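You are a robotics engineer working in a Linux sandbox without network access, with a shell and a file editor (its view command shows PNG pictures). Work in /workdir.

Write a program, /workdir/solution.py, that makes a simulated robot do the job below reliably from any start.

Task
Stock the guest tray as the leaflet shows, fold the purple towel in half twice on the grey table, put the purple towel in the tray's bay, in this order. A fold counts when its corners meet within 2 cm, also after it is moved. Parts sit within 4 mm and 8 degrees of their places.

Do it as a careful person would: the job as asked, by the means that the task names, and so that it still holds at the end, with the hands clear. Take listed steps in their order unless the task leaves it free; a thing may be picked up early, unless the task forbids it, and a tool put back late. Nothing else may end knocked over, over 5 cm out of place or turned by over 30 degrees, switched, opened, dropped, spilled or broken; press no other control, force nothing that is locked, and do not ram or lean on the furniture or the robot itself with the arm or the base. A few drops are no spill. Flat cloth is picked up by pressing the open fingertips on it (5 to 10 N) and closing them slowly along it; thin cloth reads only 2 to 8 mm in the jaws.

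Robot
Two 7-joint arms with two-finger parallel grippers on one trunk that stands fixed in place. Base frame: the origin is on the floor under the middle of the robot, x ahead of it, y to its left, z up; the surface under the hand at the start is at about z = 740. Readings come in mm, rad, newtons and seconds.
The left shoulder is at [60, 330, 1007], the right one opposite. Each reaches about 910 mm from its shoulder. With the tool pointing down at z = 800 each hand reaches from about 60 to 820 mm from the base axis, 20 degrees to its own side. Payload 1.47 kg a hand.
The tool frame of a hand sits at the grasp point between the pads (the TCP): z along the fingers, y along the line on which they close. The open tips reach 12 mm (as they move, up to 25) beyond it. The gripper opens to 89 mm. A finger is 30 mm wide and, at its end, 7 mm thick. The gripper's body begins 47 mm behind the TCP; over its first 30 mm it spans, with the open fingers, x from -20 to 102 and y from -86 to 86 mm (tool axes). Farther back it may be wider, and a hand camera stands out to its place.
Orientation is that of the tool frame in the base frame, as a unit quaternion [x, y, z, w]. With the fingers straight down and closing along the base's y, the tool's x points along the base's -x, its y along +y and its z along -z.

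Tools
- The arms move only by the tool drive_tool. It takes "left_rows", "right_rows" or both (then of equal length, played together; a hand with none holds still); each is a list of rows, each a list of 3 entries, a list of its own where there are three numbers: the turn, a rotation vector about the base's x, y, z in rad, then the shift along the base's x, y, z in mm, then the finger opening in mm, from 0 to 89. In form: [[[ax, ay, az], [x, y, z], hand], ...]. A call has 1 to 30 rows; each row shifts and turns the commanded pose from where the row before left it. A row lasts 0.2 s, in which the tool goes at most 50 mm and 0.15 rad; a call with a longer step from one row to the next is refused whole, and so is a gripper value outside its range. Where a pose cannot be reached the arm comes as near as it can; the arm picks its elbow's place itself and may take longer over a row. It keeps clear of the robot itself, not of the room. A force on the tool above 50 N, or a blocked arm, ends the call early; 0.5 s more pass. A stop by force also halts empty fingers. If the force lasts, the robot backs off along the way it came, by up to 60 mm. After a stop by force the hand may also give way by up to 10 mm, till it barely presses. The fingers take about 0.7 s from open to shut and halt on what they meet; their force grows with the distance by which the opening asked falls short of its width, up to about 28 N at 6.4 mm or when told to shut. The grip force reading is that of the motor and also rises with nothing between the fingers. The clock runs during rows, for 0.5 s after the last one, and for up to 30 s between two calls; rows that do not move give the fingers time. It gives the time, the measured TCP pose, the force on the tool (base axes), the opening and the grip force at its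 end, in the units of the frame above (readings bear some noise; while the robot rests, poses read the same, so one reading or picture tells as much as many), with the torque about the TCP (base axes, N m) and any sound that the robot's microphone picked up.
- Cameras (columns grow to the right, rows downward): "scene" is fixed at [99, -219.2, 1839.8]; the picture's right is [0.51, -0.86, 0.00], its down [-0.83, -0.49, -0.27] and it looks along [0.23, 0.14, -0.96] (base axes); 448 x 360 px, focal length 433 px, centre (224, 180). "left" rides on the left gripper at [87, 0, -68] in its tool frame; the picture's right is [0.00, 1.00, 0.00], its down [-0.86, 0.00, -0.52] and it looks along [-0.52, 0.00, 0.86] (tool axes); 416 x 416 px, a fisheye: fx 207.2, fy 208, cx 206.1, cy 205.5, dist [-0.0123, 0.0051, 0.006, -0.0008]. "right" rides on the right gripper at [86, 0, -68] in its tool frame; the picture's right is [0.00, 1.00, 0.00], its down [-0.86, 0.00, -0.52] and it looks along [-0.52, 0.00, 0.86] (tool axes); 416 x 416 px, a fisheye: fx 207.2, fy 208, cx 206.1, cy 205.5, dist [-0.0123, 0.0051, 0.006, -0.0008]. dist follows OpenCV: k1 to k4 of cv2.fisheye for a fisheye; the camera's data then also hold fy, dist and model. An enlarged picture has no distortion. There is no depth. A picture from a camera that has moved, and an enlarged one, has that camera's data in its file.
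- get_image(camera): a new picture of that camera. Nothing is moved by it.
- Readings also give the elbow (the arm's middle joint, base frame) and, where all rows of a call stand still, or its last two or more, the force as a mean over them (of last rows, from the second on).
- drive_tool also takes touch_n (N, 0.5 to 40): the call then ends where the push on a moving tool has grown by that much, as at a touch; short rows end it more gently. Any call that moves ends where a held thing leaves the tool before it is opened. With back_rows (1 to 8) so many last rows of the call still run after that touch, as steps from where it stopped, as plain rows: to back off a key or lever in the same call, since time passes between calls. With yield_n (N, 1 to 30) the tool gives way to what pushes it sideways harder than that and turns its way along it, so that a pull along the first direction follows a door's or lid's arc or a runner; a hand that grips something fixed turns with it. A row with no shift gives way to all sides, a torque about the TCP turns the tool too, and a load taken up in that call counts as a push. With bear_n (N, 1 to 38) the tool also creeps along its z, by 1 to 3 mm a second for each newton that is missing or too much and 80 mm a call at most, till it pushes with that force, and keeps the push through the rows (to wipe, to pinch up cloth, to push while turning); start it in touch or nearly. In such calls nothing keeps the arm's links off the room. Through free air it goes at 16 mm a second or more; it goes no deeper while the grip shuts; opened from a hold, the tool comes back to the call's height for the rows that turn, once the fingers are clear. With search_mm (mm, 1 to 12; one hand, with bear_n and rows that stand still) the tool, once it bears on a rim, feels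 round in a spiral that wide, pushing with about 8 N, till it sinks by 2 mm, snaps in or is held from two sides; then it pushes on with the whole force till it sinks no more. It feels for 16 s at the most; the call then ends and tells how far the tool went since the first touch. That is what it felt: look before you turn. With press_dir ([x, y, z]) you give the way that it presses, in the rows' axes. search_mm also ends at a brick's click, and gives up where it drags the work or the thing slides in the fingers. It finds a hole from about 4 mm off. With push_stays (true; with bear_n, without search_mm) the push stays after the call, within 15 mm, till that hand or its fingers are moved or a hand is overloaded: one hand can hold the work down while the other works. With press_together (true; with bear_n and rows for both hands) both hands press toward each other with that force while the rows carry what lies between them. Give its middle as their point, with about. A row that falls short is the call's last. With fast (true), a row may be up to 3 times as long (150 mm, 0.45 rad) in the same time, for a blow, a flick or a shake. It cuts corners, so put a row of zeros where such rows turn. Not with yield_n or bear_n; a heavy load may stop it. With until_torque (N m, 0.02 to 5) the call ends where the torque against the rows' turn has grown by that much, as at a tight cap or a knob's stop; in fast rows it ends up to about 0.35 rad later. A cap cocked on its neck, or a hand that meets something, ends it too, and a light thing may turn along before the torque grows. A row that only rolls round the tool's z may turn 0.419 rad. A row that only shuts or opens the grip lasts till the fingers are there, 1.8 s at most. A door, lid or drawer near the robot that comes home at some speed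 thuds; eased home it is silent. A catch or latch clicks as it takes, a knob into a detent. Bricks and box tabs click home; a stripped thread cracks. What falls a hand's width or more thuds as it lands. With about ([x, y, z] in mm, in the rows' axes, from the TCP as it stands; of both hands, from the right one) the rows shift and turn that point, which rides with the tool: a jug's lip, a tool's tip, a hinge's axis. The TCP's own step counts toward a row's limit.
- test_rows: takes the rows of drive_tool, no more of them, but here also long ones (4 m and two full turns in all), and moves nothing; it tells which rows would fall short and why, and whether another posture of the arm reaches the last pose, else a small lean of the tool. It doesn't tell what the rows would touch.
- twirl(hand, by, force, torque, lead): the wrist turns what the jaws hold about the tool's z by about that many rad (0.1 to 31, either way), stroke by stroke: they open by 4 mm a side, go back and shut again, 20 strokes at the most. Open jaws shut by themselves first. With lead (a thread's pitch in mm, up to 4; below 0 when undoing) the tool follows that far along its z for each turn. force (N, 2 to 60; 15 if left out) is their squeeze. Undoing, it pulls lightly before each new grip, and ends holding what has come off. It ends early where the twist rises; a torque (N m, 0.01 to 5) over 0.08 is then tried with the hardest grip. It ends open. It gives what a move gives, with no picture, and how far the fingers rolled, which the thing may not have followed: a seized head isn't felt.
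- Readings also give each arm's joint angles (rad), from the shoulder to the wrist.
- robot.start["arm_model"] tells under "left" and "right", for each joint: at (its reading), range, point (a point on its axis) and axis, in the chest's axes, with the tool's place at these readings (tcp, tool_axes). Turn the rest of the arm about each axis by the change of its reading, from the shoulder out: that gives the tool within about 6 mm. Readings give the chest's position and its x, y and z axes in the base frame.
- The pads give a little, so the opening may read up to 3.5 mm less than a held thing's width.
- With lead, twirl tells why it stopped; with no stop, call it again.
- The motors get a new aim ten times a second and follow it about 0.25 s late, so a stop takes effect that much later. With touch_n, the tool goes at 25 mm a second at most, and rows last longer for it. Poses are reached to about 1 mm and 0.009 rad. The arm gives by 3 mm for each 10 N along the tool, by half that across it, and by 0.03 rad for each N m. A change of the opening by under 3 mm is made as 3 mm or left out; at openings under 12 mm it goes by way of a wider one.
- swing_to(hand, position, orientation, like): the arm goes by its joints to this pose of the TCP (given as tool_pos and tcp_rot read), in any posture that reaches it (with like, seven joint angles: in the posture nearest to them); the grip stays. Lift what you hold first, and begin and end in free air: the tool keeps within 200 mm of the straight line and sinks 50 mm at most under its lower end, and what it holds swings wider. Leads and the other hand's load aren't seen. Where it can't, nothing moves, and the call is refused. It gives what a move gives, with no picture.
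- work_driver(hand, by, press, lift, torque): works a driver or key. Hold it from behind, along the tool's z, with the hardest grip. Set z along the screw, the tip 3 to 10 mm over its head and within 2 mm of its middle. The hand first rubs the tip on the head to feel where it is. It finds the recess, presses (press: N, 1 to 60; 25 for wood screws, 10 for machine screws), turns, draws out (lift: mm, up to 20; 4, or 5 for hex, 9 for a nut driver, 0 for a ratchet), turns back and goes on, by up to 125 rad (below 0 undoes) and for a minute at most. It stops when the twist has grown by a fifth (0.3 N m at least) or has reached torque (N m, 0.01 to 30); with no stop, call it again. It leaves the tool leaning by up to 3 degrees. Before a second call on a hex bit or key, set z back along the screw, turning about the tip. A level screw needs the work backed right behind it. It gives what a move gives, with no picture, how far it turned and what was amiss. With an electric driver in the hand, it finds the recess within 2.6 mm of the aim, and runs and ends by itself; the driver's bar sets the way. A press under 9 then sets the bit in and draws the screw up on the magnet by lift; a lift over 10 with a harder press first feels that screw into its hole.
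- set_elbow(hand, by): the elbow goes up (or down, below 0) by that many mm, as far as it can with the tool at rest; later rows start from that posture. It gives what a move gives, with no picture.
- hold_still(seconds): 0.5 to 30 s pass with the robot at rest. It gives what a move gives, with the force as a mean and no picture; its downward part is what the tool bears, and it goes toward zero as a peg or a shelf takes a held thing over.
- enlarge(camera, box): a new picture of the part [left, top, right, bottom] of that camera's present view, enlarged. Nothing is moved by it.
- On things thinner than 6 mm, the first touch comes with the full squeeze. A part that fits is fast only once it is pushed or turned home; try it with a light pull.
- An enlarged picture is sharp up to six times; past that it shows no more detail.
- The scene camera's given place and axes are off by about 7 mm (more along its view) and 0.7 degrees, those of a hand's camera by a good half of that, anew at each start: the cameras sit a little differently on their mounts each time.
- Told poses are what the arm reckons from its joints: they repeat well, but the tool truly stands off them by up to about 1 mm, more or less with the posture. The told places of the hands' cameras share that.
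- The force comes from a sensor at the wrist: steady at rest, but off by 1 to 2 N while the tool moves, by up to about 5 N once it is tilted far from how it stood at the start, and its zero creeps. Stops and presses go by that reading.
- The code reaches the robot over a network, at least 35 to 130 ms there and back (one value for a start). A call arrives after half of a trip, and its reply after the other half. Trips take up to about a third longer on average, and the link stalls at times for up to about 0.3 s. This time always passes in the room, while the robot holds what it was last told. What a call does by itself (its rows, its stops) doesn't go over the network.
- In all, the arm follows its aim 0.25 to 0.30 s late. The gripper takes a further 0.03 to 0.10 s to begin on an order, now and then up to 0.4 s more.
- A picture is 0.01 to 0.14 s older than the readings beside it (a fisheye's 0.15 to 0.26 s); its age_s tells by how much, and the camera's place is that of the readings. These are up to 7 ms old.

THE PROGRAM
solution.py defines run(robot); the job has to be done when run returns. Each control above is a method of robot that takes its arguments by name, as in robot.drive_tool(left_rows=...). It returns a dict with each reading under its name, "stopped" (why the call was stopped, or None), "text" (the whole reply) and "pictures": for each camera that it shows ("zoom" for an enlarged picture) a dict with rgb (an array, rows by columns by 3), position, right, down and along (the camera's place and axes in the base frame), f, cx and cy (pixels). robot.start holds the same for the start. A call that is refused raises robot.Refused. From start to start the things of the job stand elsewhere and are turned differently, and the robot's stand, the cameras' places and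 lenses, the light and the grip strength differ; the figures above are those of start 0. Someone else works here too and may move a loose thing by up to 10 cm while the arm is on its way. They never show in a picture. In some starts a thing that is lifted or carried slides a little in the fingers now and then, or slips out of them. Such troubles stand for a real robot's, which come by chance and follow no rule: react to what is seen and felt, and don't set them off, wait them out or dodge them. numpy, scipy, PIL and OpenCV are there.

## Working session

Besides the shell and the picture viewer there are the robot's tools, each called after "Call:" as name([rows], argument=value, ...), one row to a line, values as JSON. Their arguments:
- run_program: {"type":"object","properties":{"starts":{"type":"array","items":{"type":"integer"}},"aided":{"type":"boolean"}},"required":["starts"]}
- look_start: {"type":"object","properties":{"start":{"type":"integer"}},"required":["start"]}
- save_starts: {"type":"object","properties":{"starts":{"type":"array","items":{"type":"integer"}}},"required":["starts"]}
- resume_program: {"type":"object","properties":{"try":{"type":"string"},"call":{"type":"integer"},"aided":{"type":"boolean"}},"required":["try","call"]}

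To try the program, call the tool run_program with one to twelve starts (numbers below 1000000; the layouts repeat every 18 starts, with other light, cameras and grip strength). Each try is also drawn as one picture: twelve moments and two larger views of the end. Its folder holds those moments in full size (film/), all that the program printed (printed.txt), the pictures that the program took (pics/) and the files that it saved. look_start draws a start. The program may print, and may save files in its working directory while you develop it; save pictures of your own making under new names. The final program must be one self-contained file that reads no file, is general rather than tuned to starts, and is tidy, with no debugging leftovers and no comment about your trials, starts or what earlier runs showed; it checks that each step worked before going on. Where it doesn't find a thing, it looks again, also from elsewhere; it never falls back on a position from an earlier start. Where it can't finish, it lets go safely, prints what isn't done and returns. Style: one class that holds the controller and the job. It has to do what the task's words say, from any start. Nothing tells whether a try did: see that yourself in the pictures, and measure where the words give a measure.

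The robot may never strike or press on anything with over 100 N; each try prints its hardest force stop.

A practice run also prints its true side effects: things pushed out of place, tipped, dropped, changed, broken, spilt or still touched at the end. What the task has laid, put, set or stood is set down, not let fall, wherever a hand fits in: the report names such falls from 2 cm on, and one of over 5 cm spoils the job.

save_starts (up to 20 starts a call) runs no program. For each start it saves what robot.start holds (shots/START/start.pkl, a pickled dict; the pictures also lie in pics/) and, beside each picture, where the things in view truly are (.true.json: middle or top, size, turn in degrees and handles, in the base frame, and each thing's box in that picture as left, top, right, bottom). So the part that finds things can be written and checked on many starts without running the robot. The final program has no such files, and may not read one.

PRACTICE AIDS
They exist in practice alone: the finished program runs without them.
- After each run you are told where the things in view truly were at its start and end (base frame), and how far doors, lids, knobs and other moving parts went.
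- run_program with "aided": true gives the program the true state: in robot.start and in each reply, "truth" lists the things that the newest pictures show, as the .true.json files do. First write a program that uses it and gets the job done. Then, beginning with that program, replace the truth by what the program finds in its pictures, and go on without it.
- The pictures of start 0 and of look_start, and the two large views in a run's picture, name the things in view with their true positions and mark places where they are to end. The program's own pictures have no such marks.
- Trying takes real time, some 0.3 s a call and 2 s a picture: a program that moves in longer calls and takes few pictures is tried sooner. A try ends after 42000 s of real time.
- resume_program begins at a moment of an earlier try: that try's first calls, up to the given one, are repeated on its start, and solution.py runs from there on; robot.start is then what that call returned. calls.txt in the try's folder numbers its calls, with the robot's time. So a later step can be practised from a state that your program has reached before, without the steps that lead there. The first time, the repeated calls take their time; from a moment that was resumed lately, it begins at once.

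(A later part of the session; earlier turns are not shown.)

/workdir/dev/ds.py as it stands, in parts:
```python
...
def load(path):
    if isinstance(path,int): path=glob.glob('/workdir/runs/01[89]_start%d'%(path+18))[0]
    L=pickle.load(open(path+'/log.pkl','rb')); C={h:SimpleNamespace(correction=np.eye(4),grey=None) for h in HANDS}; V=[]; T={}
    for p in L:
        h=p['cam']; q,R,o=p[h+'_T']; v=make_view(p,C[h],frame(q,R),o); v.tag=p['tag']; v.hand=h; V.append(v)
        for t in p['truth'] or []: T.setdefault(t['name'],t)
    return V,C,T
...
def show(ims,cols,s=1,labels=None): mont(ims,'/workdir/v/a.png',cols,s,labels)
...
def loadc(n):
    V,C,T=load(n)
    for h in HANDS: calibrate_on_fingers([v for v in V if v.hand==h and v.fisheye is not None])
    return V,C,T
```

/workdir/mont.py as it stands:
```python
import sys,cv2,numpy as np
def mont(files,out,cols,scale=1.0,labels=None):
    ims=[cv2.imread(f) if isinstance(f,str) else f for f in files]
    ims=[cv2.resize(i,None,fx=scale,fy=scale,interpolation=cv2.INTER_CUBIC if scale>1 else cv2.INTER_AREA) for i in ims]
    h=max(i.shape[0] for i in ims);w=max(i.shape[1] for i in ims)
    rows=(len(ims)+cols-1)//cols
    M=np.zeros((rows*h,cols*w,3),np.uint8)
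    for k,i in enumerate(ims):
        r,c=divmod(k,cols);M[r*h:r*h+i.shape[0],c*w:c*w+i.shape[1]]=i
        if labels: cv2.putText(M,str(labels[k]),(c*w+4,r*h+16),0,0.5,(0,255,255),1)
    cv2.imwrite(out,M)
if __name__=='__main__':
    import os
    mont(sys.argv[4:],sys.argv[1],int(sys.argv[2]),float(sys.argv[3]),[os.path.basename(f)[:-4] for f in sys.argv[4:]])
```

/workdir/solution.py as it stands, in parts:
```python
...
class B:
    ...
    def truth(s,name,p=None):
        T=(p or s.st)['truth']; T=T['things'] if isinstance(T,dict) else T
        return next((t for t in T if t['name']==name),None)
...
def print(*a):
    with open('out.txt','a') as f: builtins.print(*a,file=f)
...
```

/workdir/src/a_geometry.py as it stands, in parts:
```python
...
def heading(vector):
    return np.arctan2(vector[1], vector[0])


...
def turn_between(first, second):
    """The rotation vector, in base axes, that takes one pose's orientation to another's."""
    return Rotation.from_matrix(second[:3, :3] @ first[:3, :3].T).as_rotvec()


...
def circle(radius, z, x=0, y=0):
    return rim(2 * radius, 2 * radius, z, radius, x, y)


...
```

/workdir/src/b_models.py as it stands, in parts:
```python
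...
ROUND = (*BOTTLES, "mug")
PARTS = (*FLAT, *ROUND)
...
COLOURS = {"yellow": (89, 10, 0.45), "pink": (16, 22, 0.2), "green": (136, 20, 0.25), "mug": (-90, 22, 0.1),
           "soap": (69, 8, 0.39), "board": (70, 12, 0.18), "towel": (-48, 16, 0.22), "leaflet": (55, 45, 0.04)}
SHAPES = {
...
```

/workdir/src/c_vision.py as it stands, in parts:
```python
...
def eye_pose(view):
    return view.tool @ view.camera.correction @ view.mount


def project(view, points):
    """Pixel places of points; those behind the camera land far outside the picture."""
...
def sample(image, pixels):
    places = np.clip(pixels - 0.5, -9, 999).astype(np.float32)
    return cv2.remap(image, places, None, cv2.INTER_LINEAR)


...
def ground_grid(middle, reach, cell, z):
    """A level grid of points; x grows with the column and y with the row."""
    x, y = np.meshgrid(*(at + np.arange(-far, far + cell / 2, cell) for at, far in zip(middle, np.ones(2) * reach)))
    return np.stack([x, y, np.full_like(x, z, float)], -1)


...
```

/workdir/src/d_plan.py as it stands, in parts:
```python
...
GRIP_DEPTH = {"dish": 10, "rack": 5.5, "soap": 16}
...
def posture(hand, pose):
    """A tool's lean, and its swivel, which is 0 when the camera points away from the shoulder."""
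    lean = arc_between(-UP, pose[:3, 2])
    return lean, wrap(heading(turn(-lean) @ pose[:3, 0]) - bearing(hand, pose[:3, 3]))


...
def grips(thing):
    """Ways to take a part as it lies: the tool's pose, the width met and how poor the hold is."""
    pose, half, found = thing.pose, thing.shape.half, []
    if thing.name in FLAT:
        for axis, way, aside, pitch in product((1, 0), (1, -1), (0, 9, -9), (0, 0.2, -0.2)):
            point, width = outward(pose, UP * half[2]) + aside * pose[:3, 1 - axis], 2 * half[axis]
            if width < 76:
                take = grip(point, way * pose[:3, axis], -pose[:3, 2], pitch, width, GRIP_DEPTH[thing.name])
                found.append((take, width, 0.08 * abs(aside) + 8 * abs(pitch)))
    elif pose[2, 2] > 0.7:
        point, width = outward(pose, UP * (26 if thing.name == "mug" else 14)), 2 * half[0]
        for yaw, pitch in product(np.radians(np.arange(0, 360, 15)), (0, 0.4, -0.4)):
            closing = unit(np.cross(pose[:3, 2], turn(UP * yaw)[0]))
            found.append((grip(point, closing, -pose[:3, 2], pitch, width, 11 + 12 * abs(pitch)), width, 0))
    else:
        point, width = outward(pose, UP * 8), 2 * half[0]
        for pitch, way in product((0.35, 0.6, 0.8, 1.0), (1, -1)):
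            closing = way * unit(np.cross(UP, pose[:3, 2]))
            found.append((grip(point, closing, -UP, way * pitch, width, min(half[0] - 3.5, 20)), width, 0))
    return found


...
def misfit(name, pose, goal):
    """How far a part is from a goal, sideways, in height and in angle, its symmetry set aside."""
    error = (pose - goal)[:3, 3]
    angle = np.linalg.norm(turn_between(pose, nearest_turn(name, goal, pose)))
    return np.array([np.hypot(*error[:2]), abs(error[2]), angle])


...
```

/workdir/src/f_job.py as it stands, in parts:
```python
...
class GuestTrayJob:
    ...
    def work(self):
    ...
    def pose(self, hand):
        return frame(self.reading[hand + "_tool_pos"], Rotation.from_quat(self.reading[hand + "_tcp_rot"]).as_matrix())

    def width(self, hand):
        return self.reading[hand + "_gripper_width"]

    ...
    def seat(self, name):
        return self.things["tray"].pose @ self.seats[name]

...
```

```bash
cd /workdir; python3 - <<'E'
p='src/d_plan.py'; s=open(p).read()
s=s.replace('''        for axis, way, aside, pitch in product((1, 0), (1, -1), (0, 9, -9), (0, 0.2, -0.2)):''','''        for axis, way, aside, pitch, share in product((1, 0), (1, -1), (0, 9, -9), (0, 0.2, -0.2), (1, 0.7)):''')
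s=s.replace('''width, GRIP_DEPTH[thing.name])''','''width, share * GRIP_DEPTH[thing.name])''')
s=s.replace('''0.08 * abs(aside) + 8 * abs(pitch)''','''0.08 * abs(aside) + 8 * abs(pitch) + 8 * (1 - share)''')
open(p,'w').write(s)
p='src/b_models.py'; s=open(p).read()
s=s.replace('(55, 45, 0.04)','(55, 50, 0.032)')
open(p,'w').write(s)
E
cat > dev/debug.py <<'E'


# ---- dev only
import pickle, time, traceback, builtins
def log(*a):
    with open('out.txt','a') as f: builtins.print(*a,file=f)
np.set_printoptions(precision=1,suppress=True,linewidth=200)
NAMES={'dish':'white soap dish','rack':'bamboo soap rack','soap':'orange guest soap','mug':'blue tooth mug','green':'green guest bottle','pink':'pink guest bottle','yellow':'yellow guest bottle','tray':'bamboo guest tray','board':'toiletries board','towel':'purple towel','leaflet':'guest tray leaflet'}
class Spy:
    def __init__(s,robot): s.r=robot; s.start=robot.start; s.Refused=robot.Refused; s.calls=0; s.truth={}; s.pics=0
    def __getattr__(s,k):
        def call(**a):
            s.calls+=1; r=getattr(s.r,k)(**a); s.last=r
            if k in('get_image','enlarge'):
                T=r.get('truth') or []; T=T['things'] if isinstance(T,dict) else T
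                s.truth={t['name']:t for t in T} if k=='get_image' and a['camera']=='scene' else {**s.truth,**{t['name']:t for t in T}}
            if r.get('stopped'): log('      stop:',r['stopped'][:70])
            if k=='test_rows' and 'every row' not in r['text']: log('      test:',r['text'][:150])
            if 'sound' in r and r['sound']: log('      sound:',r['sound'])
            return r
        return call
class Debug(GuestTrayJob):
    depth=0
    def look(s,hand,*a,**k):
        v=super().look(hand,*a,**k); r=s.robot
        pickle.dump(dict(n=r.pics,hand=hand,picture=next(iter(r.last['pictures'].values())),tool=v.tool,width=s.width(hand),correction=v.camera.correction.copy(),grey=v.camera.grey,
                         things={n:t.pose for n,t in s.things.items()},truth=dict(r.truth),clock=s.reading['clock']),open('views.pkl','ab'))
        r.pics+=1; return v
    def note(s,t):
        super().note(t); s.tell(t)
    def tell(s,t):
        T=s.robot.truth.get(NAMES[t.name]); e=''
        if T and t.name=='towel': e='size %s err %s'%(t.size,(t.corners-T['own_corners'])[:,:2].round().astype(int).tolist())
        elif T and t.name=='leaflet': e='err %s'%(t.pose[:2,3]-T['centre'][:2]+[96.5,0])
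        elif T: e='err %s tilt %.0f/%s yaw %.1f'%((t.pose[:3,3]-T['centre'])[:3 if t.name in PARTS else 2],np.degrees(np.arccos(min(1,t.pose[2,2]))),T['tilt'],(np.degrees(heading(t.pose[:3,0]))-T['yaw']+90)%180-90 if t.name not in ROUND else 0)
        log('    pic%d %s %s yaw %.0f r%.2f'%(s.robot.pics-1,t.name,t.pose[:3,3],np.degrees(heading(t.pose[:3,0])),t.rating),e)
        pickle.dump(dict(n=s.robot.pics-1,name=t.name,pose=t.pose),open('notes.pkl','ab'))
    def prepare(s):
        super().prepare()
        for n in('tray','board'): s.tell(s.things[n])
        for h in HANDS: log('   cam',h,s.cameras[h].correction[:3,3],1e3*Rotation.from_matrix(s.cameras[h].correction[:3,:3]).as_rotvec())
    def plan(s,*a):
        p=super().plan(*a)
        if p: log('   plan',p.name,p.hand,'direct' if p.direct else p.goal[:3,3],'cost %.1f w%.0f/%.0f'%(p.cost,p.width,p.opening),'lean/swivel',np.array([[np.linalg.norm(posture(p.hand,q)[0]),posture(p.hand,q)[1]] for q in(p.take,p.put)]).ravel())
        return p
    def set_grip(s,h,o):
        super().set_grip(h,o); log('    grip %.0f -> %.1f %.0fN'%(o,s.width(h),s.reading[h+'_grip_force']),s.pose(h)[:3,3],'F',s.reading[h+'_ft_force'])
    def measure_load(s,*a):
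        old=s.load.hold; super().measure_load(*a)
        log('    hold change',(s.load.hold-old)[:3,3],np.degrees(turn_between(old,s.load.hold)))
    def drive(s,paths,*a,**k):
        r=super().drive(paths,*a,**k)
        if 'touch_n' in k or k.get('step')==10:
            for h,p in paths.items(): log('    ','touch' if 'touch_n' in k else 'servo',r,(s.pose(h)-p[-1])[:3,3],1e3*turn_between(p[-1],s.pose(h)),'F',s.reading[h+'_ft_force'])
        return r
    def check(s,h,n):
        super().check(h,n); log('    misfit',misfit(n,s.things[n].pose,s.seat(n))*[1,1,57.3],n in s.seated)
def traced(name):
    f=getattr(Debug,name)
    def g(s,*a,**k):
        log('%s%s %s [t%.0f c%d cpu%.0f]'%(' '*s.depth,name,' '.join(str(x) for x in a if isinstance(x,(str,bool,int))),s.reading['clock'],s.robot.calls,time.process_time())); s.depth+=1
        try: return f(s,*a,**k)
        except Exception as e:
            if not hasattr(e,'told'): e.told=1; log('  !! TROUBLE',repr(e)[:200])
            raise
        finally: s.depth-=1
    setattr(Debug,name,g)
for name in 'prepare stock pick put search let_go swing fold_towel stow_towel arrange_towel drag fold_near fold_left carry_towel pinch release look_at_towel'.split():
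    if hasattr(Debug,name): traced(name)
def run(robot):
    job=Debug(Spy(robot))
    try: job.work()
    except Exception: log(traceback.format_exc()); builtins.print('CRASH')
    log('END t%.0f calls %d pics %d cpu %.0f'%(job.reading['clock'],job.robot.calls,job.robot.pics,time.process_time()))
E
cat > build.sh <<'E'
#!/bin/bash
# build.sh [extra files]: joins the sources (and dev extras) into solution.py
cd /workdir; cat src/[a-f]_*.py "$@" > solution.py; python3 -m py_compile solution.py && wc -l solution.py
E
chmod +x build.sh; ./build.sh dev/debug.py; python3 -m pyflakes solution.py 2>&1 | head
```

```text
1270 solution.py
python3.13: No module named pyflakes
```

Call:
run_program(starts=[0,1,2], aided=true)

```text
start 0: the program ran to its end; ended at 16 s after 7 calls; force stops 0; side effects: pressed on wall north with the arm or base; picture: runs/020_start0/film.png
truly, at the start (base frame, mm): bamboo guest tray middle [435.0, -358.0, 752.0], turned 82.0 degrees; white soap dish middle [317.0, 407.0, 758.0], turned -135.0 degrees; bamboo soap rack middle [438.0, 376.0, 753.0], turned -111.0 degrees; orange guest soap middle [297.0, 317.0, 762.0], turned -6.0 degrees; blue tooth mug middle [398.0, 227.0, 790.0], turned -92.0 degrees; green guest bottle middle [308.0, 241.0, 790.0], turned -2.0 degrees; pink guest bottle middle [328.0, 195.0, 790.0], turned 175.0 degrees; yellow guest bottle middle [390.0, 157.0, 790.0], turned -2.0 degrees; purple towel middle [426.0, 20.0, 743.0], its own corners [[256.0, 148.0, 754.0], [248.0, -98.0, 743.0], [592.0, -106.0, 743.0], [603.0, 136.0, 744.0]], 100% lying open; grey table top [645.0, -20.0, 740.0], turned -90.0 degrees; tray's bay top [428.0, -412.0, 747.0], turned 82.0 degrees; guest tray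 leaflet middle [712.0, -111.0, 873.0], turned -90.0 degrees; toiletries board middle [355.0, 289.0, 744.0], turned -92.0 degrees
truly, at the end (base frame, mm): bamboo guest tray middle [435.0, -358.0, 752.0], turned 82.0 degrees; white soap dish middle [317.0, 407.0, 758.0], turned -135.0 degrees; bamboo soap rack middle [438.0, 376.0, 753.0], turned -111.0 degrees; orange guest soap middle [297.0, 317.0, 762.0], turned -6.0 degrees; blue tooth mug middle [398.0, 227.0, 790.0], turned -92.0 degrees; green guest bottle middle [308.0, 241.0, 790.0], turned -2.0 degrees; pink guest bottle middle [328.0, 195.0, 790.0], turned 175.0 degrees; yellow guest bottle middle [390.0, 157.0, 790.0], turned -2.0 degrees; purple towel middle [426.0, 20.0, 743.0], its own corners [[256.0, 148.0, 754.0], [248.0, -98.0, 743.0], [592.0, -106.0, 743.0], [603.0, 136.0, 744.0]], 100% lying open; grey table top [645.0, -20.0, 740.0], turned -90.0 degrees; tray's bay top [428.0, -412.0, 747.0], turned 82.0 degrees; toiletries board middle [355.0, 289.0, 744.0], turned -92.0 degrees
Not done: look over the table, stock the tray, fold the towel, put the towel in the bay (stopped in row 6 (left hand): the arm was blocked (forearm on something outside); the commanded pose is now the measured one).
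The left hand is not parked (stopped in row 3 (left hand): the arm was blocked; the commanded pose is now the measured one).

start 1: the program ran to its end; ended at 17 s after 7 calls; force stops 0; side effects: none; picture: runs/020_start1/film.png
truly, at the start (base frame, mm): bamboo guest tray middle [473.0, -526.0, 752.0], turned 17.0 degrees; white soap dish middle [354.0, 349.0, 758.0], turned 50.0 degrees; bamboo soap rack middle [444.0, 246.0, 753.0], turned -93.0 degrees; orange guest soap middle [375.0, 219.0, 762.0], turned -3.0 degrees; blue tooth mug middle [401.0, 135.0, 790.0], turned -139.0 degrees; green guest bottle middle [319.0, 114.0, 790.0], turned 174.0 degrees; pink guest bottle middle [359.0, 66.0, 790.0], turned 172.0 degrees; yellow guest bottle middle [480.0, 401.0, 754.0], turned -3.0 degrees; purple towel middle [492.0, -101.0, 743.0], its own corners [[322.0, 28.0, 743.0], [315.0, -220.0, 743.0], [658.0, -226.0, 743.0], [666.0, 15.0, 756.0]], 100% lying open; grey table top [695.0, -120.0, 740.0], turned -90.0 degrees; tray's bay top [421.0, -542.0, 747.0], turned 17.0 degrees; toiletries board middle [395.0, 214.0, 744.0], turned -93.0 degrees; guest tray leaflet middle [760.0, -170.0, 873.0], turned -90.0 degrees
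truly, at the end (base frame, mm): bamboo guest tray middle [473.0, -526.0, 752.0], turned 17.0 degrees; white soap dish middle [354.0, 349.0, 758.0], turned 50.0 degrees; bamboo soap rack middle [444.0, 246.0, 753.0], turned -93.0 degrees; orange guest soap middle [375.0, 219.0, 762.0], turned -3.0 degrees; blue tooth mug middle [401.0, 135.0, 790.0], turned -139.0 degrees; green guest bottle middle [319.0, 114.0, 790.0], turned 174.0 degrees; pink guest bottle middle [359.0, 66.0, 790.0], turned 172.0 degrees; yellow guest bottle middle [480.0, 401.0, 754.0], turned -3.0 degrees; purple towel middle [492.0, -101.0, 743.0], its own corners [[322.0, 28.0, 743.0], [315.0, -220.0, 743.0], [658.0, -226.0, 743.0], [666.0, 15.0, 756.0]], 100% lying open; grey table top [695.0, -120.0, 740.0], turned -90.0 degrees; tray's bay top [421.0, -542.0, 747.0], turned 17.0 degrees; toiletries board middle [395.0, 214.0, 744.0], turned -93.0 degrees
Not done: look over the table, stock the tray, fold the towel, put the towel in the bay (stopped in row 5 (left hand): the arm was blocked; the commanded pose is now the measured one).
The left hand is not parked (stopped in row 4 (left hand): the arm was blocked; the commanded pose is now the measured one).

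start 2: the program ran to its end; ended at 13 s after 7 calls; force stops 0; side effects: none; picture: runs/020_start2/film.png
truly, at the start (base frame, mm): bamboo guest tray middle [414.0, -373.0, 752.0], turned 180.0 degrees; white soap dish middle [302.0, 369.0, 758.0], turned 134.0 degrees; bamboo soap rack middle [401.0, 270.0, 753.0], turned -91.0 degrees; orange guest soap middle [308.0, 262.0, 762.0], turned -1.0 degrees; blue tooth mug middle [412.0, 176.0, 790.0], turned -144.0 degrees; green guest bottle middle [282.0, 205.0, 790.0], turned -107.0 degrees; pink guest bottle middle [285.0, 107.0, 790.0], turned 176.0 degrees; yellow guest bottle middle [333.0, 108.0, 790.0], turned 13.0 degrees; purple towel middle [410.0, -89.0, 743.0], its own corners [[235.0, 36.0, 743.0], [236.0, -212.0, 743.0], [579.0, -209.0, 743.0], [584.0, 32.0, 744.0]], 100% lying open; grey table top [645.0, -70.0, 740.0], turned -90.0 degrees; tray's bay top [468.0, -374.0, 747.0], turned 180.0 degrees; toiletries board middle [353.0, 236.0, 744.0], turned -91.0 degrees; guest tray leaflet middle [712.0, -99.0, 873.0], turned -90.0 degrees
truly, at the end (base frame, mm): bamboo guest tray middle [414.0, -373.0, 752.0], turned 180.0 degrees; white soap dish middle [302.0, 369.0, 758.0], turned 134.0 degrees; bamboo soap rack middle [401.0, 270.0, 753.0], turned -91.0 degrees; orange guest soap middle [308.0, 262.0, 762.0], turned -1.0 degrees; blue tooth mug middle [412.0, 176.0, 790.0], turned -144.0 degrees; green guest bottle middle [282.0, 205.0, 790.0], turned -107.0 degrees; pink guest bottle middle [285.0, 107.0, 790.0], turned 176.0 degrees; yellow guest bottle middle [333.0, 108.0, 790.0], turned 13.0 degrees; purple towel middle [410.0, -89.0, 743.0], its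 own corners [[235.0, 36.0, 743.0], [236.0, -212.0, 743.0], [579.0, -209.0, 743.0], [584.0, 32.0, 744.0]], 100% lying open; grey table top [645.0, -70.0, 740.0], turned -90.0 degrees; tray's bay top [468.0, -374.0, 747.0], turned 180.0 degrees; toiletries board middle [353.0, 236.0, 744.0], turned -91.0 degrees
Not done: look over the table, stock the tray, fold the towel, put the towel in the bay (stopped in row 3 (left hand): the arm was blocked (forearm on something outside); the commanded pose is now the measured one).
The left hand is not parked (stopped in row 3 (left hand): the arm was blocked (forearm on something outside); the commanded pose is now the measured one).
```

View /workdir/runs/020_start0/film.png

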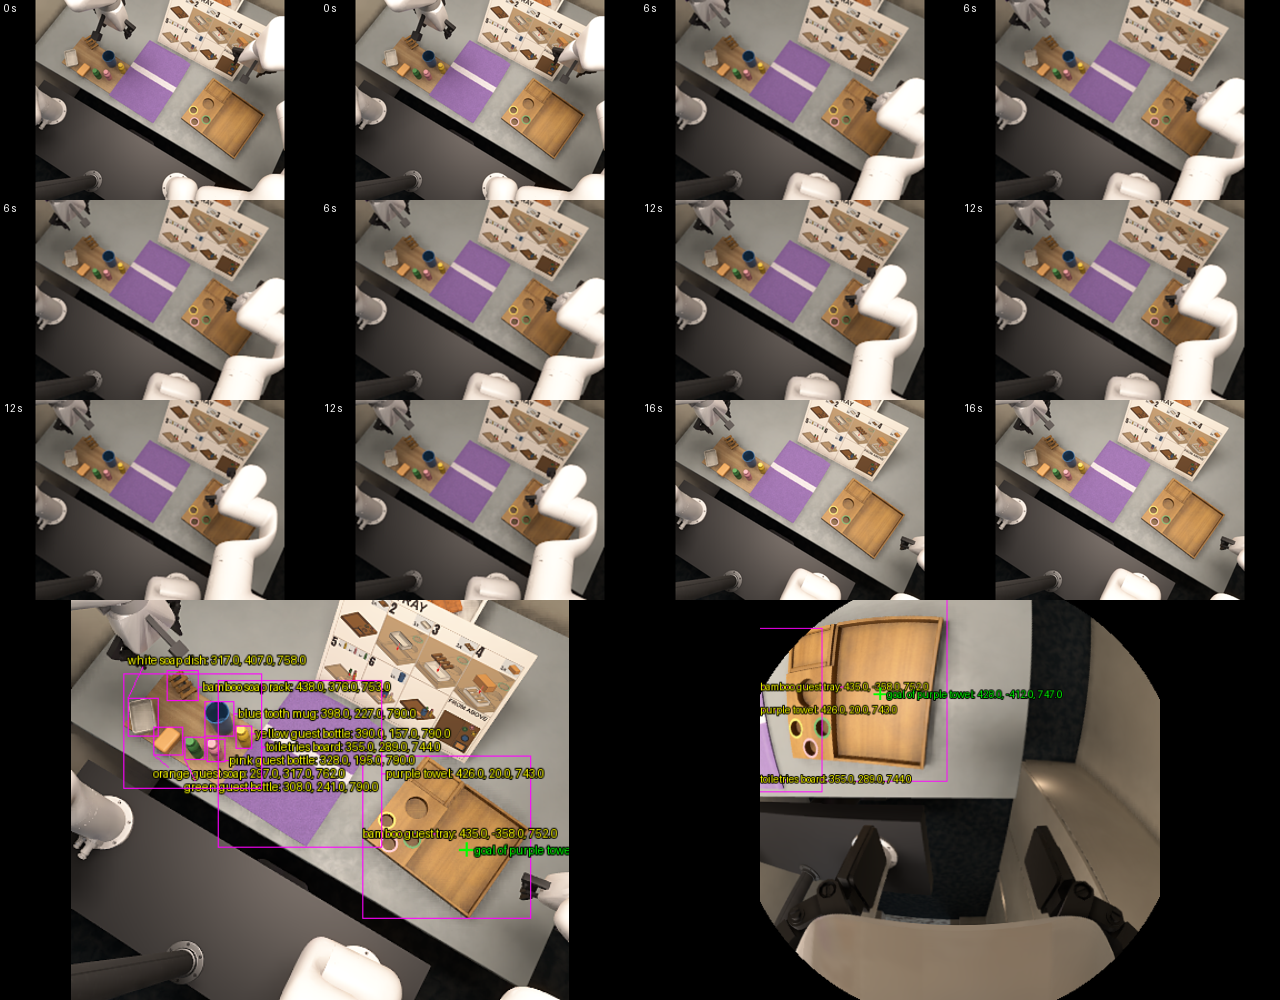

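```bash
cd /workdir; cat runs/020_start0/calls.txt | cut -c1-600; cat runs/020_start0/out.txt; python3 - <<'E'
import pickle,numpy as np
s=pickle.load(open('/workdir/shots/0/start.pkl','rb'))
for h in('left','right'):
    m=s['arm_model'][h]; print(h,m)
E
```

```text
1 3.7 s swing_to
2 6.2 s swing_to
3 10.0 s drive_tool
4 10.9 s drive_tool
5 12.1 s drive_tool
6 12.9 s drive_tool
7 16.4 s drive_tool
prepare  [t0 c0 cpu1]
 swing right [t0 c0 cpu1]
 swing left [t4 c1 cpu1]
      stop: stopped (left hand): the arm was blocked (forearm on something outside
      stop: stopped in row 6 (left hand): the arm was blocked (forearm on somethin
  !! TROUBLE RuntimeError('stopped in row 6 (left hand): the arm was blocked (forearm on something outside); the commanded pose is now the measured one')
let_go left [t10 c3 cpu1]
      stop: stopped in row 3 (left hand): the arm was blocked; the commanded pose 
let_go right [t12 c5 cpu1]
END t16 calls 7 pics 0 cpu 1
left {'at': [0.69691, -0.2344, -0.23614, 1.99875, -0.05585, 1.37165, -2.66442], 'range': [[-3.05433, 3.05433], [-2.02458, 2.05949], [-3.05433, 3.05433], [-0.05236, 3.15905], [-3.05433, 3.05433], [-1.65806, 3.10669], [-3.05433, 3.05433]], 'point': [[60.0, 330.0, 0.0], [60.0, 330.0, 0.0], [7.8, 373.7, 285.0], [53.8, 351.2, 296.8], [367.4, 193.5, 304.8], [367.4, 193.5, 304.8], [434.9, 158.6, 207.8]], 'axis': [[0.0, 0.0, -1.0], [0.6419, 0.7668, 0.0], [0.1781, -0.1491, -0.9727], [0.4497, 0.8915, -0.0543], [-0.8702, 0.451, 0.1982], [0.4602, 0.8878, 0.0004], [0.0002, -0.0006, 1.0]], 'slides': [False, False, False, False, False, False, False], 'tcp': [434.9, 158.7, 58.0], 'tool_axes': [[-1.0, 0.001, 0.0002], [0.001, 1.0, 0.0006], [-0.0002, 0.0006, -1.0]]}
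right {'at': [2.00294, -0.7957, -1.55736, 1.72665, -0.80111, 1.47061, -2.58763], 'range': [[-3.05433, 3.05433], [-2.02458, 2.05949], [-3.05433, 3.05433], [-0.05236, 3.15905], [-3.05433, 3.05433], [-1.65806, 3.10669], [-3.05433, 3.05433]], 'point': [[60.0, -330.0, 0.0], [60.0, -330.0, 0.0], [147.7, -520.1, 205.0], [195.1, -497.6, 205.5], [518.9, -363.1, 225.3], [518.9, -363.1, 225.3], [583.7, -323.2, 128.3]], 'axis': [[0.0, 0.0, 1.0], [-0.9081, -0.4188, 0.0], [0.2992, -0.6487, 0.6998], [-0.3052, 0.6298, 0.7143], [0.8467, 0.5228, -0.0992], [-0.5254, 0.8509, -0.0005], [0.001, 0.0, -1.0]], 'slides': [False, False, False, False, False, False, False], 'tcp': [583.8, -323.2, -21.5], 'tool_axes': [[-1.0, 0.0007, -0.001], [0.0007, 1.0, 0.0], [0.001, 0.0, -1.0]]}
```

```bash
cd /workdir; cat > dev/t3.py <<'E'
exec(open('/workdir/dev/ds.py').read())
ims=[]
for n in (0,1,2,6):
    V,C,T=loadc(n); A=[v for v in V if v.fisheye is not None]
    print(n,T['grey table'])
    for z in (0,740):
        g=ground_grid((500,0),(700,1100),4,z); tot=0;cnt=1e-3
        for v in A:
            px=project(v,g); w=sample(v.room,px)*np.exp(-((np.abs(eye_pose(v)[1,3]-g[...,1]))/150)); tot=tot+sample(v.rgb,px)*w[...,None]*1e3; cnt=cnt+w*1e3
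        im=np.clip(tot/cnt[...,None]*400,0,255).astype('u1'); im[::25,::5]=(255,0,0); im[275]=(0,255,0)
        ims.append(im.transpose(1,0,2)[::-1,::-1,::-1].copy())
show(ims,2,1.2)
E
OMP_NUM_THREADS=1 python3 dev/t3.py; python3 - <<'E'
import json
for n in range(18):
    print([t['top'][:2] for t in json.load(open(f'/workdir/shots/{n}/pics/000_scene.true.json'))['things'] if t['name']=='grey table'],end=' ')
E
```

```text
0 {'name': 'grey table', 'top': [645.0, -20.0, 740.0], 'size': [1260.0, 830.0], 'yaw': -90.0}
1 {'name': 'grey table', 'top': [695.0, -120.0, 740.0], 'size': [1260.0, 830.0], 'yaw': -90.0}
2 {'name': 'grey table', 'top': [645.0, -70.0, 740.0], 'size': [1260.0, 830.0], 'yaw': -90.0}
6 {'name': 'grey table', 'top': [695.0, -170.0, 740.0], 'size': [1260.0, 830.0], 'yaw': -90.0}
[[645.0, -20.0]] [[695.0, -120.0]] [[645.0, -70.0]] [[645.0, 30.0]] [[645.0, -70.0]] [[695.0, -20.0]] [[695.0, -170.0]] [[645.0, -20.0]] [[695.0, -20.0]] [[695.0, -70.0]] [[645.0, -70.0]] [[645.0, -70.0]] [[645.0, -70.0]] [[645.0, 30.0]] [[645.0, -70.0]] [[645.0, 30.0]] [[645.0, -70.0]] [[695.0, -70.0]] 
```

View /workdir/v/a.png

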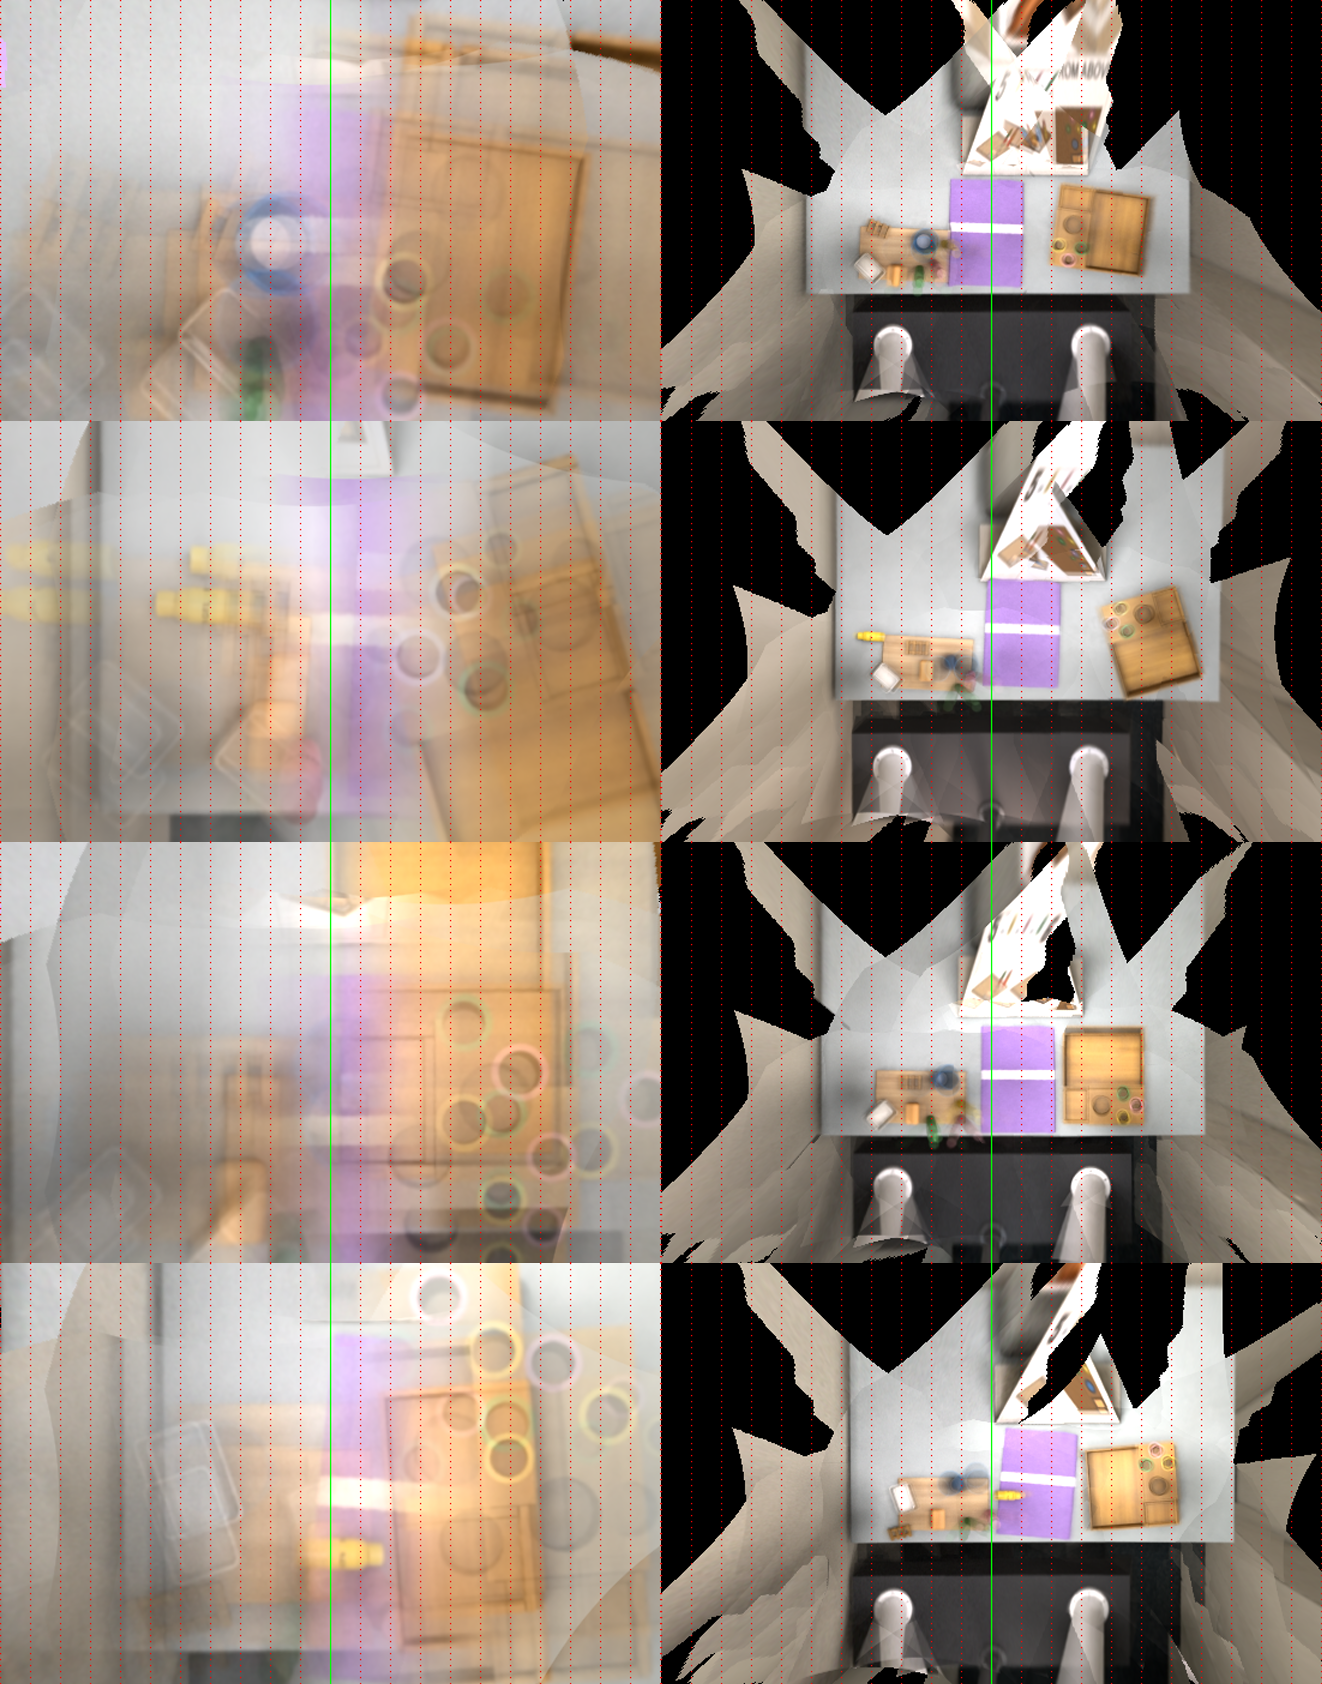

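```bash
cd /workdir; cat > dev/t3.py <<'E'
exec(open('/workdir/dev/ds.py').read())
ims=[]
V,C,T=loadc(6); A=[v for v in V if v.fisheye is not None]
for v in [v for v in V if v.tag=='L'][i] for i in ()) if 0 else [A[i] for i in (1,3,9,2,6,0)]: pass
E
cat > dev/t3.py <<'E'
exec(open('/workdir/dev/ds.py').read())
ims=[]
V,C,T=loadc(6); L=[v for v in V if v.tag=='L']; R=[v for v in V if v.tag in('R','over')]
for v,ys in [(L[0],(500,550,600)),(L[1],(500,550,600)),(L[5],(500,550,600))]+[(R[i],(-900,-1000,-1100)) for i in (0,2,3)]:
    im=np.clip((v.rgb*1.3)**0.6*255,0,255).astype('u1'); im=cv2.resize(im,None,fx=1.3,fy=1.3)
    for y,c in zip(ys,((255,0,0),(0,255,0),(0,0,255))):
        for u in project(v,np.array([[x,y,0] for x in range(-800,1200,60)]))*1.3: cv2.circle(im,tuple(map(int,u)),1,c,-1)
    ims.append(im[...,::-1].copy())
show(ims,3,1)
E
OMP_NUM_THREADS=1 python3 dev/t3.py; cat runs/018_start24/out.txt
```

```text
left [ 462.   24. 1072.] [0.46, 0.09, 0.2, 1.63, -0.02, 1.42, -2.48]
right [ 471. -392. 1036.] [-1.05, -0.32, 0.79, 2.06, 0.23, 1.31, 2.79]
right 3.9 [ 399. -380. 1000.] [0.25, -0.48, -0.33, 2.38, -0.16, 1.23, 0.0]
STOP stopped (left hand): the arm was blocked; the commanded pose is now the measured one
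left 6.5 [ 438.  273. 1028.] [0.24, -0.33, -0.05, 2.2, -0.06, 1.26, -1.74]
left 11.4 [400. 330. 930.] 90 [0.13, -0.41, -0.13, 2.55, -0.06, 1.0, -1.53] [-6.9, 344.9, 1296.9]
right 11.4 [ 490. -536.  900.] 46 [-0.09, 0.11, -0.37, 2.12, 0.05, 0.92, 1.86] [138.0, -355.8, 1292.9]
left 16.3 [367. 396. 931.] 180 [-0.23, -0.5, 0.03, 2.62, -0.01, 1.03, -0.22] [-32.1, 306.8, 1289.1]
right 16.3 [ 444. -542.  940.] 151 [-0.13, -0.08, -0.37, 2.21, -0.03, 1.01, 0.02] [81.9, -351.9, 1302.9]
left 21.3 [360. 236. 928.] 180 [-0.02, -0.54, 0.3, 2.64, 0.2, 1.02, 0.15] [-45.9, 312.0, 1283.9]
right 21.3 [ 463. -584.  900.] 256 [-0.19, 0.11, -0.38, 2.12, 0.04, 0.92, -1.92] [135.0, -364.1, 1293.1]
left 25.4 [363.  60. 931.] 180 [0.07, -0.21, 0.63, 2.33, 0.15, 0.99, 0.6] [38.1, 299.9, 1302.1]
right 25.4 [ 400. -380. 1000.] 180 [-0.09, -0.45, -0.04, 2.38, -0.02, 1.21, -0.13] [-20.9, -324.9, 1294.0]
left 28.9 [400. 141. 930.] 270 [-0.25, -0.3, 0.72, 2.38, 0.23, 1.0, 1.89] [21.0, 285.0, 1299.2]
left 31.4 [400. 350. 930.] 270 [-0.4, -0.42, 0.32, 2.54, 0.16, 1.01, 1.38] [-2.0, 286.0, 1294.9]
right 34.7 [ 421.  -61. 1000.] 180 [0.16, -0.09, 0.46, 2.04, 0.04, 1.19, 0.61] [75.9, -303.9, 1303.0]
t 183.77948188781738
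```

View /workdir/v/a.png

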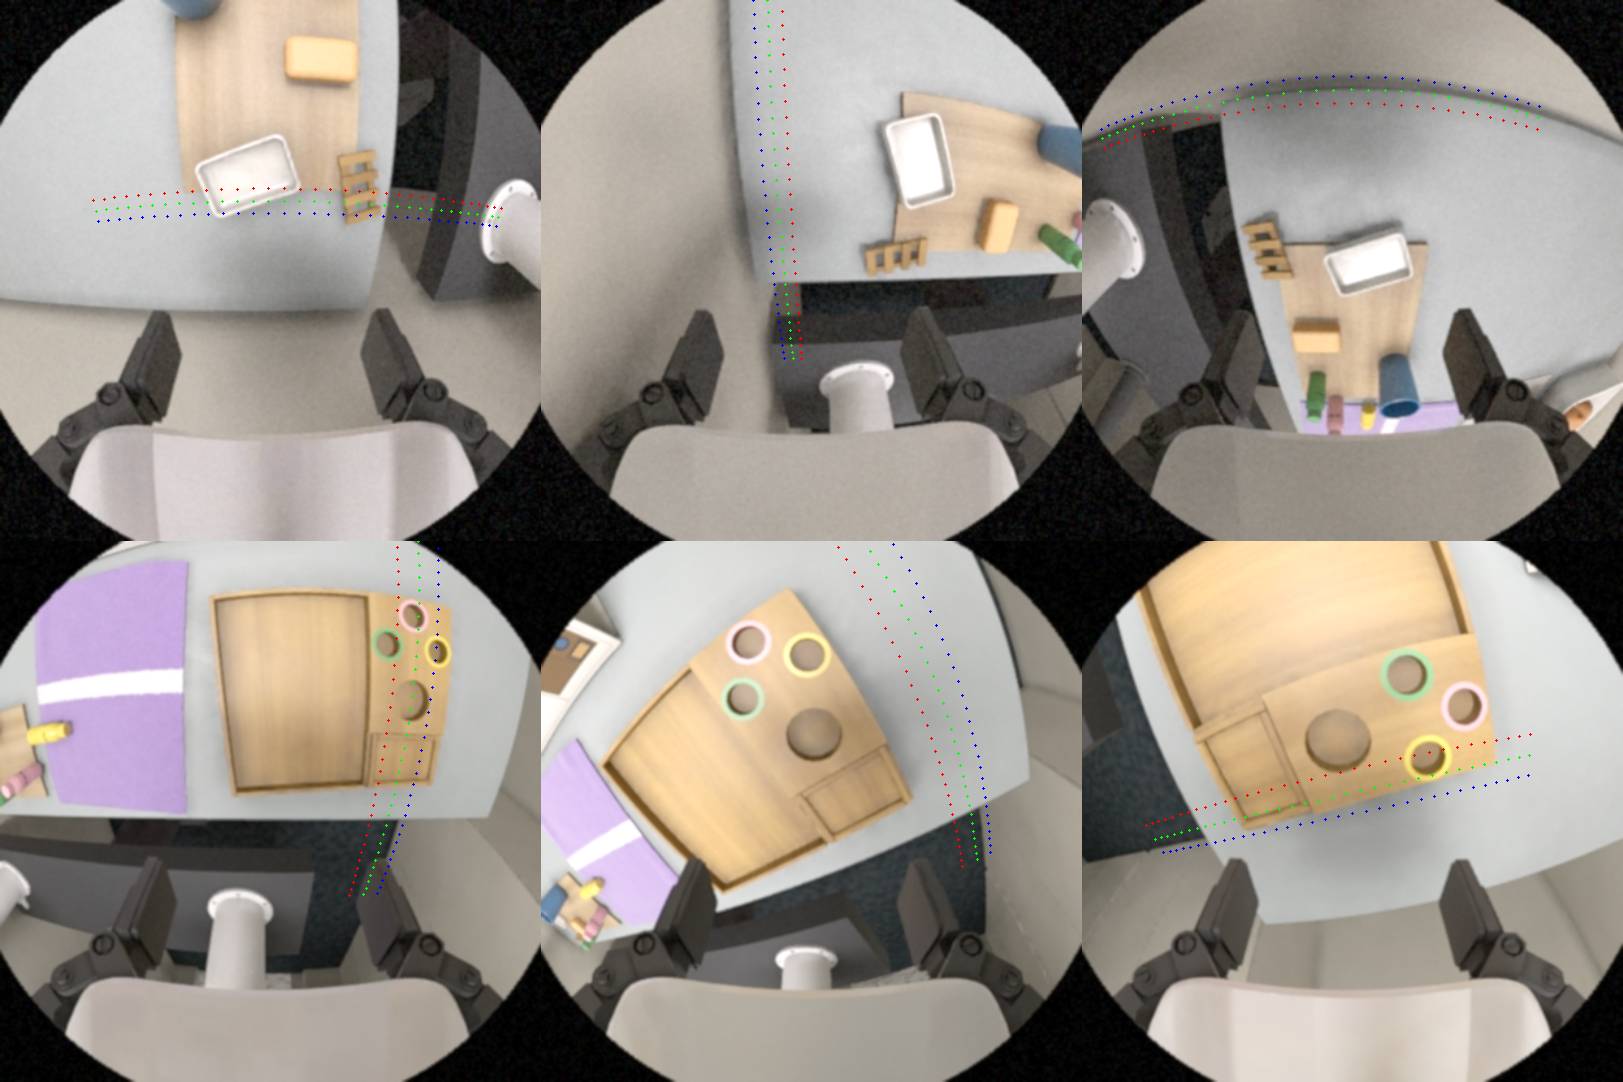

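```bash
cd /workdir; grep -l STOP runs/01[89]*/out.txt; for n in 19 20 24 28; do echo == $n; grep -E "^left|STOP" runs/01[89]_start$n/out.txt; done; cat runs/018_start24/printed.txt; python3 mont.py v/a.png 3 1.15 $(ls runs/018_start24/film/* | head -9); ls runs/018_start24/film
```

```text
runs/018_start24/out.txt
== 19
left [461.  39. 995.] [0.41, 0.07, 0.22, 1.88, -0.02, 1.19, -2.5]
left 5.8 [ 400.  330. 1000.] [0.32, -0.48, -0.28, 2.39, -0.13, 1.23, -1.45]
left 9.8 [400. 330. 931.] 90 [0.32, -0.42, -0.29, 2.54, -0.15, 1.01, -1.44] [-5.1, 368.1, 1295.0]
left 14.4 [363. 400. 930.] 180 [-0.08, -0.52, -0.14, 2.63, -0.08, 1.02, -0.16] [-40.1, 330.0, 1287.0]
left 18.9 [364. 230. 929.] 180 [0.13, -0.48, 0.18, 2.6, 0.09, 1.02, 0.24] [-30.9, 332.1, 1289.9]
left 22.9 [363.  60. 930.] 180 [0.24, -0.19, 0.47, 2.34, 0.1, 0.98, 0.65] [45.0, 309.0, 1304.0]
left 26.3 [400. 140. 930.] 270 [-0.01, -0.26, 0.5, 2.38, 0.15, 0.99, 1.96] [31.0, 303.9, 1301.9]
left 28.6 [400. 351. 930.] 270 [-0.2, -0.4, 0.13, 2.54, 0.07, 1.0, 1.45] [-3.9, 310.1, 1297.0]
== 20
left [ 389.   46. 1078.] [0.57, -0.15, 0.13, 1.88, 0.02, 1.41, -2.45]
left 5.6 [ 400.  330. 1000.] [0.33, -0.48, -0.28, 2.38, -0.13, 1.23, -1.44]
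left 9.7 [400. 330. 930.] 90 [0.32, -0.42, -0.3, 2.54, -0.15, 1.0, -1.44] [-5.0, 368.0, 1294.9]
left 14.4 [362. 401. 929.] 180 [-0.08, -0.52, -0.15, 2.63, -0.08, 1.03, -0.17] [-40.9, 330.1, 1286.9]
left 19.2 [363. 229. 930.] 180 [0.13, -0.49, 0.18, 2.61, 0.1, 1.02, 0.24] [-32.1, 332.9, 1289.9]
left 23.2 [363.  60. 929.] 180 [0.24, -0.19, 0.47, 2.33, 0.1, 0.98, 0.65] [46.1, 308.9, 1304.2]
left 26.4 [400. 141. 931.] 270 [-0.01, -0.26, 0.49, 2.39, 0.15, 0.99, 1.96] [31.1, 305.1, 1301.9]
left 28.9 [400. 350. 930.] 270 [-0.2, -0.4, 0.13, 2.54, 0.06, 1.0, 1.45] [-4.1, 310.0, 1297.1]
== 24
left [ 462.   24. 1072.] [0.46, 0.09, 0.2, 1.63, -0.02, 1.42, -2.48]
STOP stopped (left hand): the arm was blocked; the commanded pose is now the measured one
left 6.5 [ 438.  273. 1028.] [0.24, -0.33, -0.05, 2.2, -0.06, 1.26, -1.74]
left 11.4 [400. 330. 930.] 90 [0.13, -0.41, -0.13, 2.55, -0.06, 1.0, -1.53] [-6.9, 344.9, 1296.9]
left 16.3 [367. 396. 931.] 180 [-0.23, -0.5, 0.03, 2.62, -0.01, 1.03, -0.22] [-32.1, 306.8, 1289.1]
left 21.3 [360. 236. 928.] 180 [-0.02, -0.54, 0.3, 2.64, 0.2, 1.02, 0.15] [-45.9, 312.0, 1283.9]
left 25.4 [363.  60. 931.] 180 [0.07, -0.21, 0.63, 2.33, 0.15, 0.99, 0.6] [38.1, 299.9, 1302.1]
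left 28.9 [400. 141. 930.] 270 [-0.25, -0.3, 0.72, 2.38, 0.23, 1.0, 1.89] [21.0, 285.0, 1299.2]
left 31.4 [400. 350. 930.] 270 [-0.4, -0.42, 0.32, 2.54, 0.16, 1.01, 1.38] [-2.0, 286.0, 1294.9]
== 28
left [ 449.  111. 1027.] [0.48, -0.11, 0.04, 1.99, 0.0, 1.26, -2.63]
left 5.9 [ 400.  330. 1000.] [0.32, -0.49, -0.27, 2.39, -0.13, 1.22, -1.45]
left 9.9 [400. 330. 929.] 90 [0.32, -0.41, -0.3, 2.54, -0.14, 1.01, -1.45] [-2.9, 367.1, 1295.1]
left 14.4 [363. 400. 930.] 180 [-0.08, -0.52, -0.14, 2.63, -0.08, 1.03, -0.16] [-40.0, 329.2, 1287.0]
left 19.1 [363. 231. 931.] 180 [0.13, -0.49, 0.18, 2.6, 0.1, 1.02, 0.23] [-33.1, 332.1, 1290.0]
left 23.8 [363.  59. 930.] 180 [0.24, -0.19, 0.47, 2.33, 0.11, 0.98, 0.64] [45.9, 309.0, 1304.0]
left 27.1 [400. 142. 930.] 270 [-0.01, -0.26, 0.49, 2.39, 0.15, 0.99, 1.95] [31.1, 305.2, 1302.0]
left 29.5 [401. 350. 930.] 270 [-0.2, -0.4, 0.13, 2.54, 0.06, 1.0, 1.46] [-4.1, 310.1, 1297.1]
00_0s.png
01_7s.png
02_7s.png
03_12s.png
04_17s.png
05_17s.png
06_22s.png
07_22s.png
08_29s.png
09_35s.png
10_35s.png
11_35s.png
```

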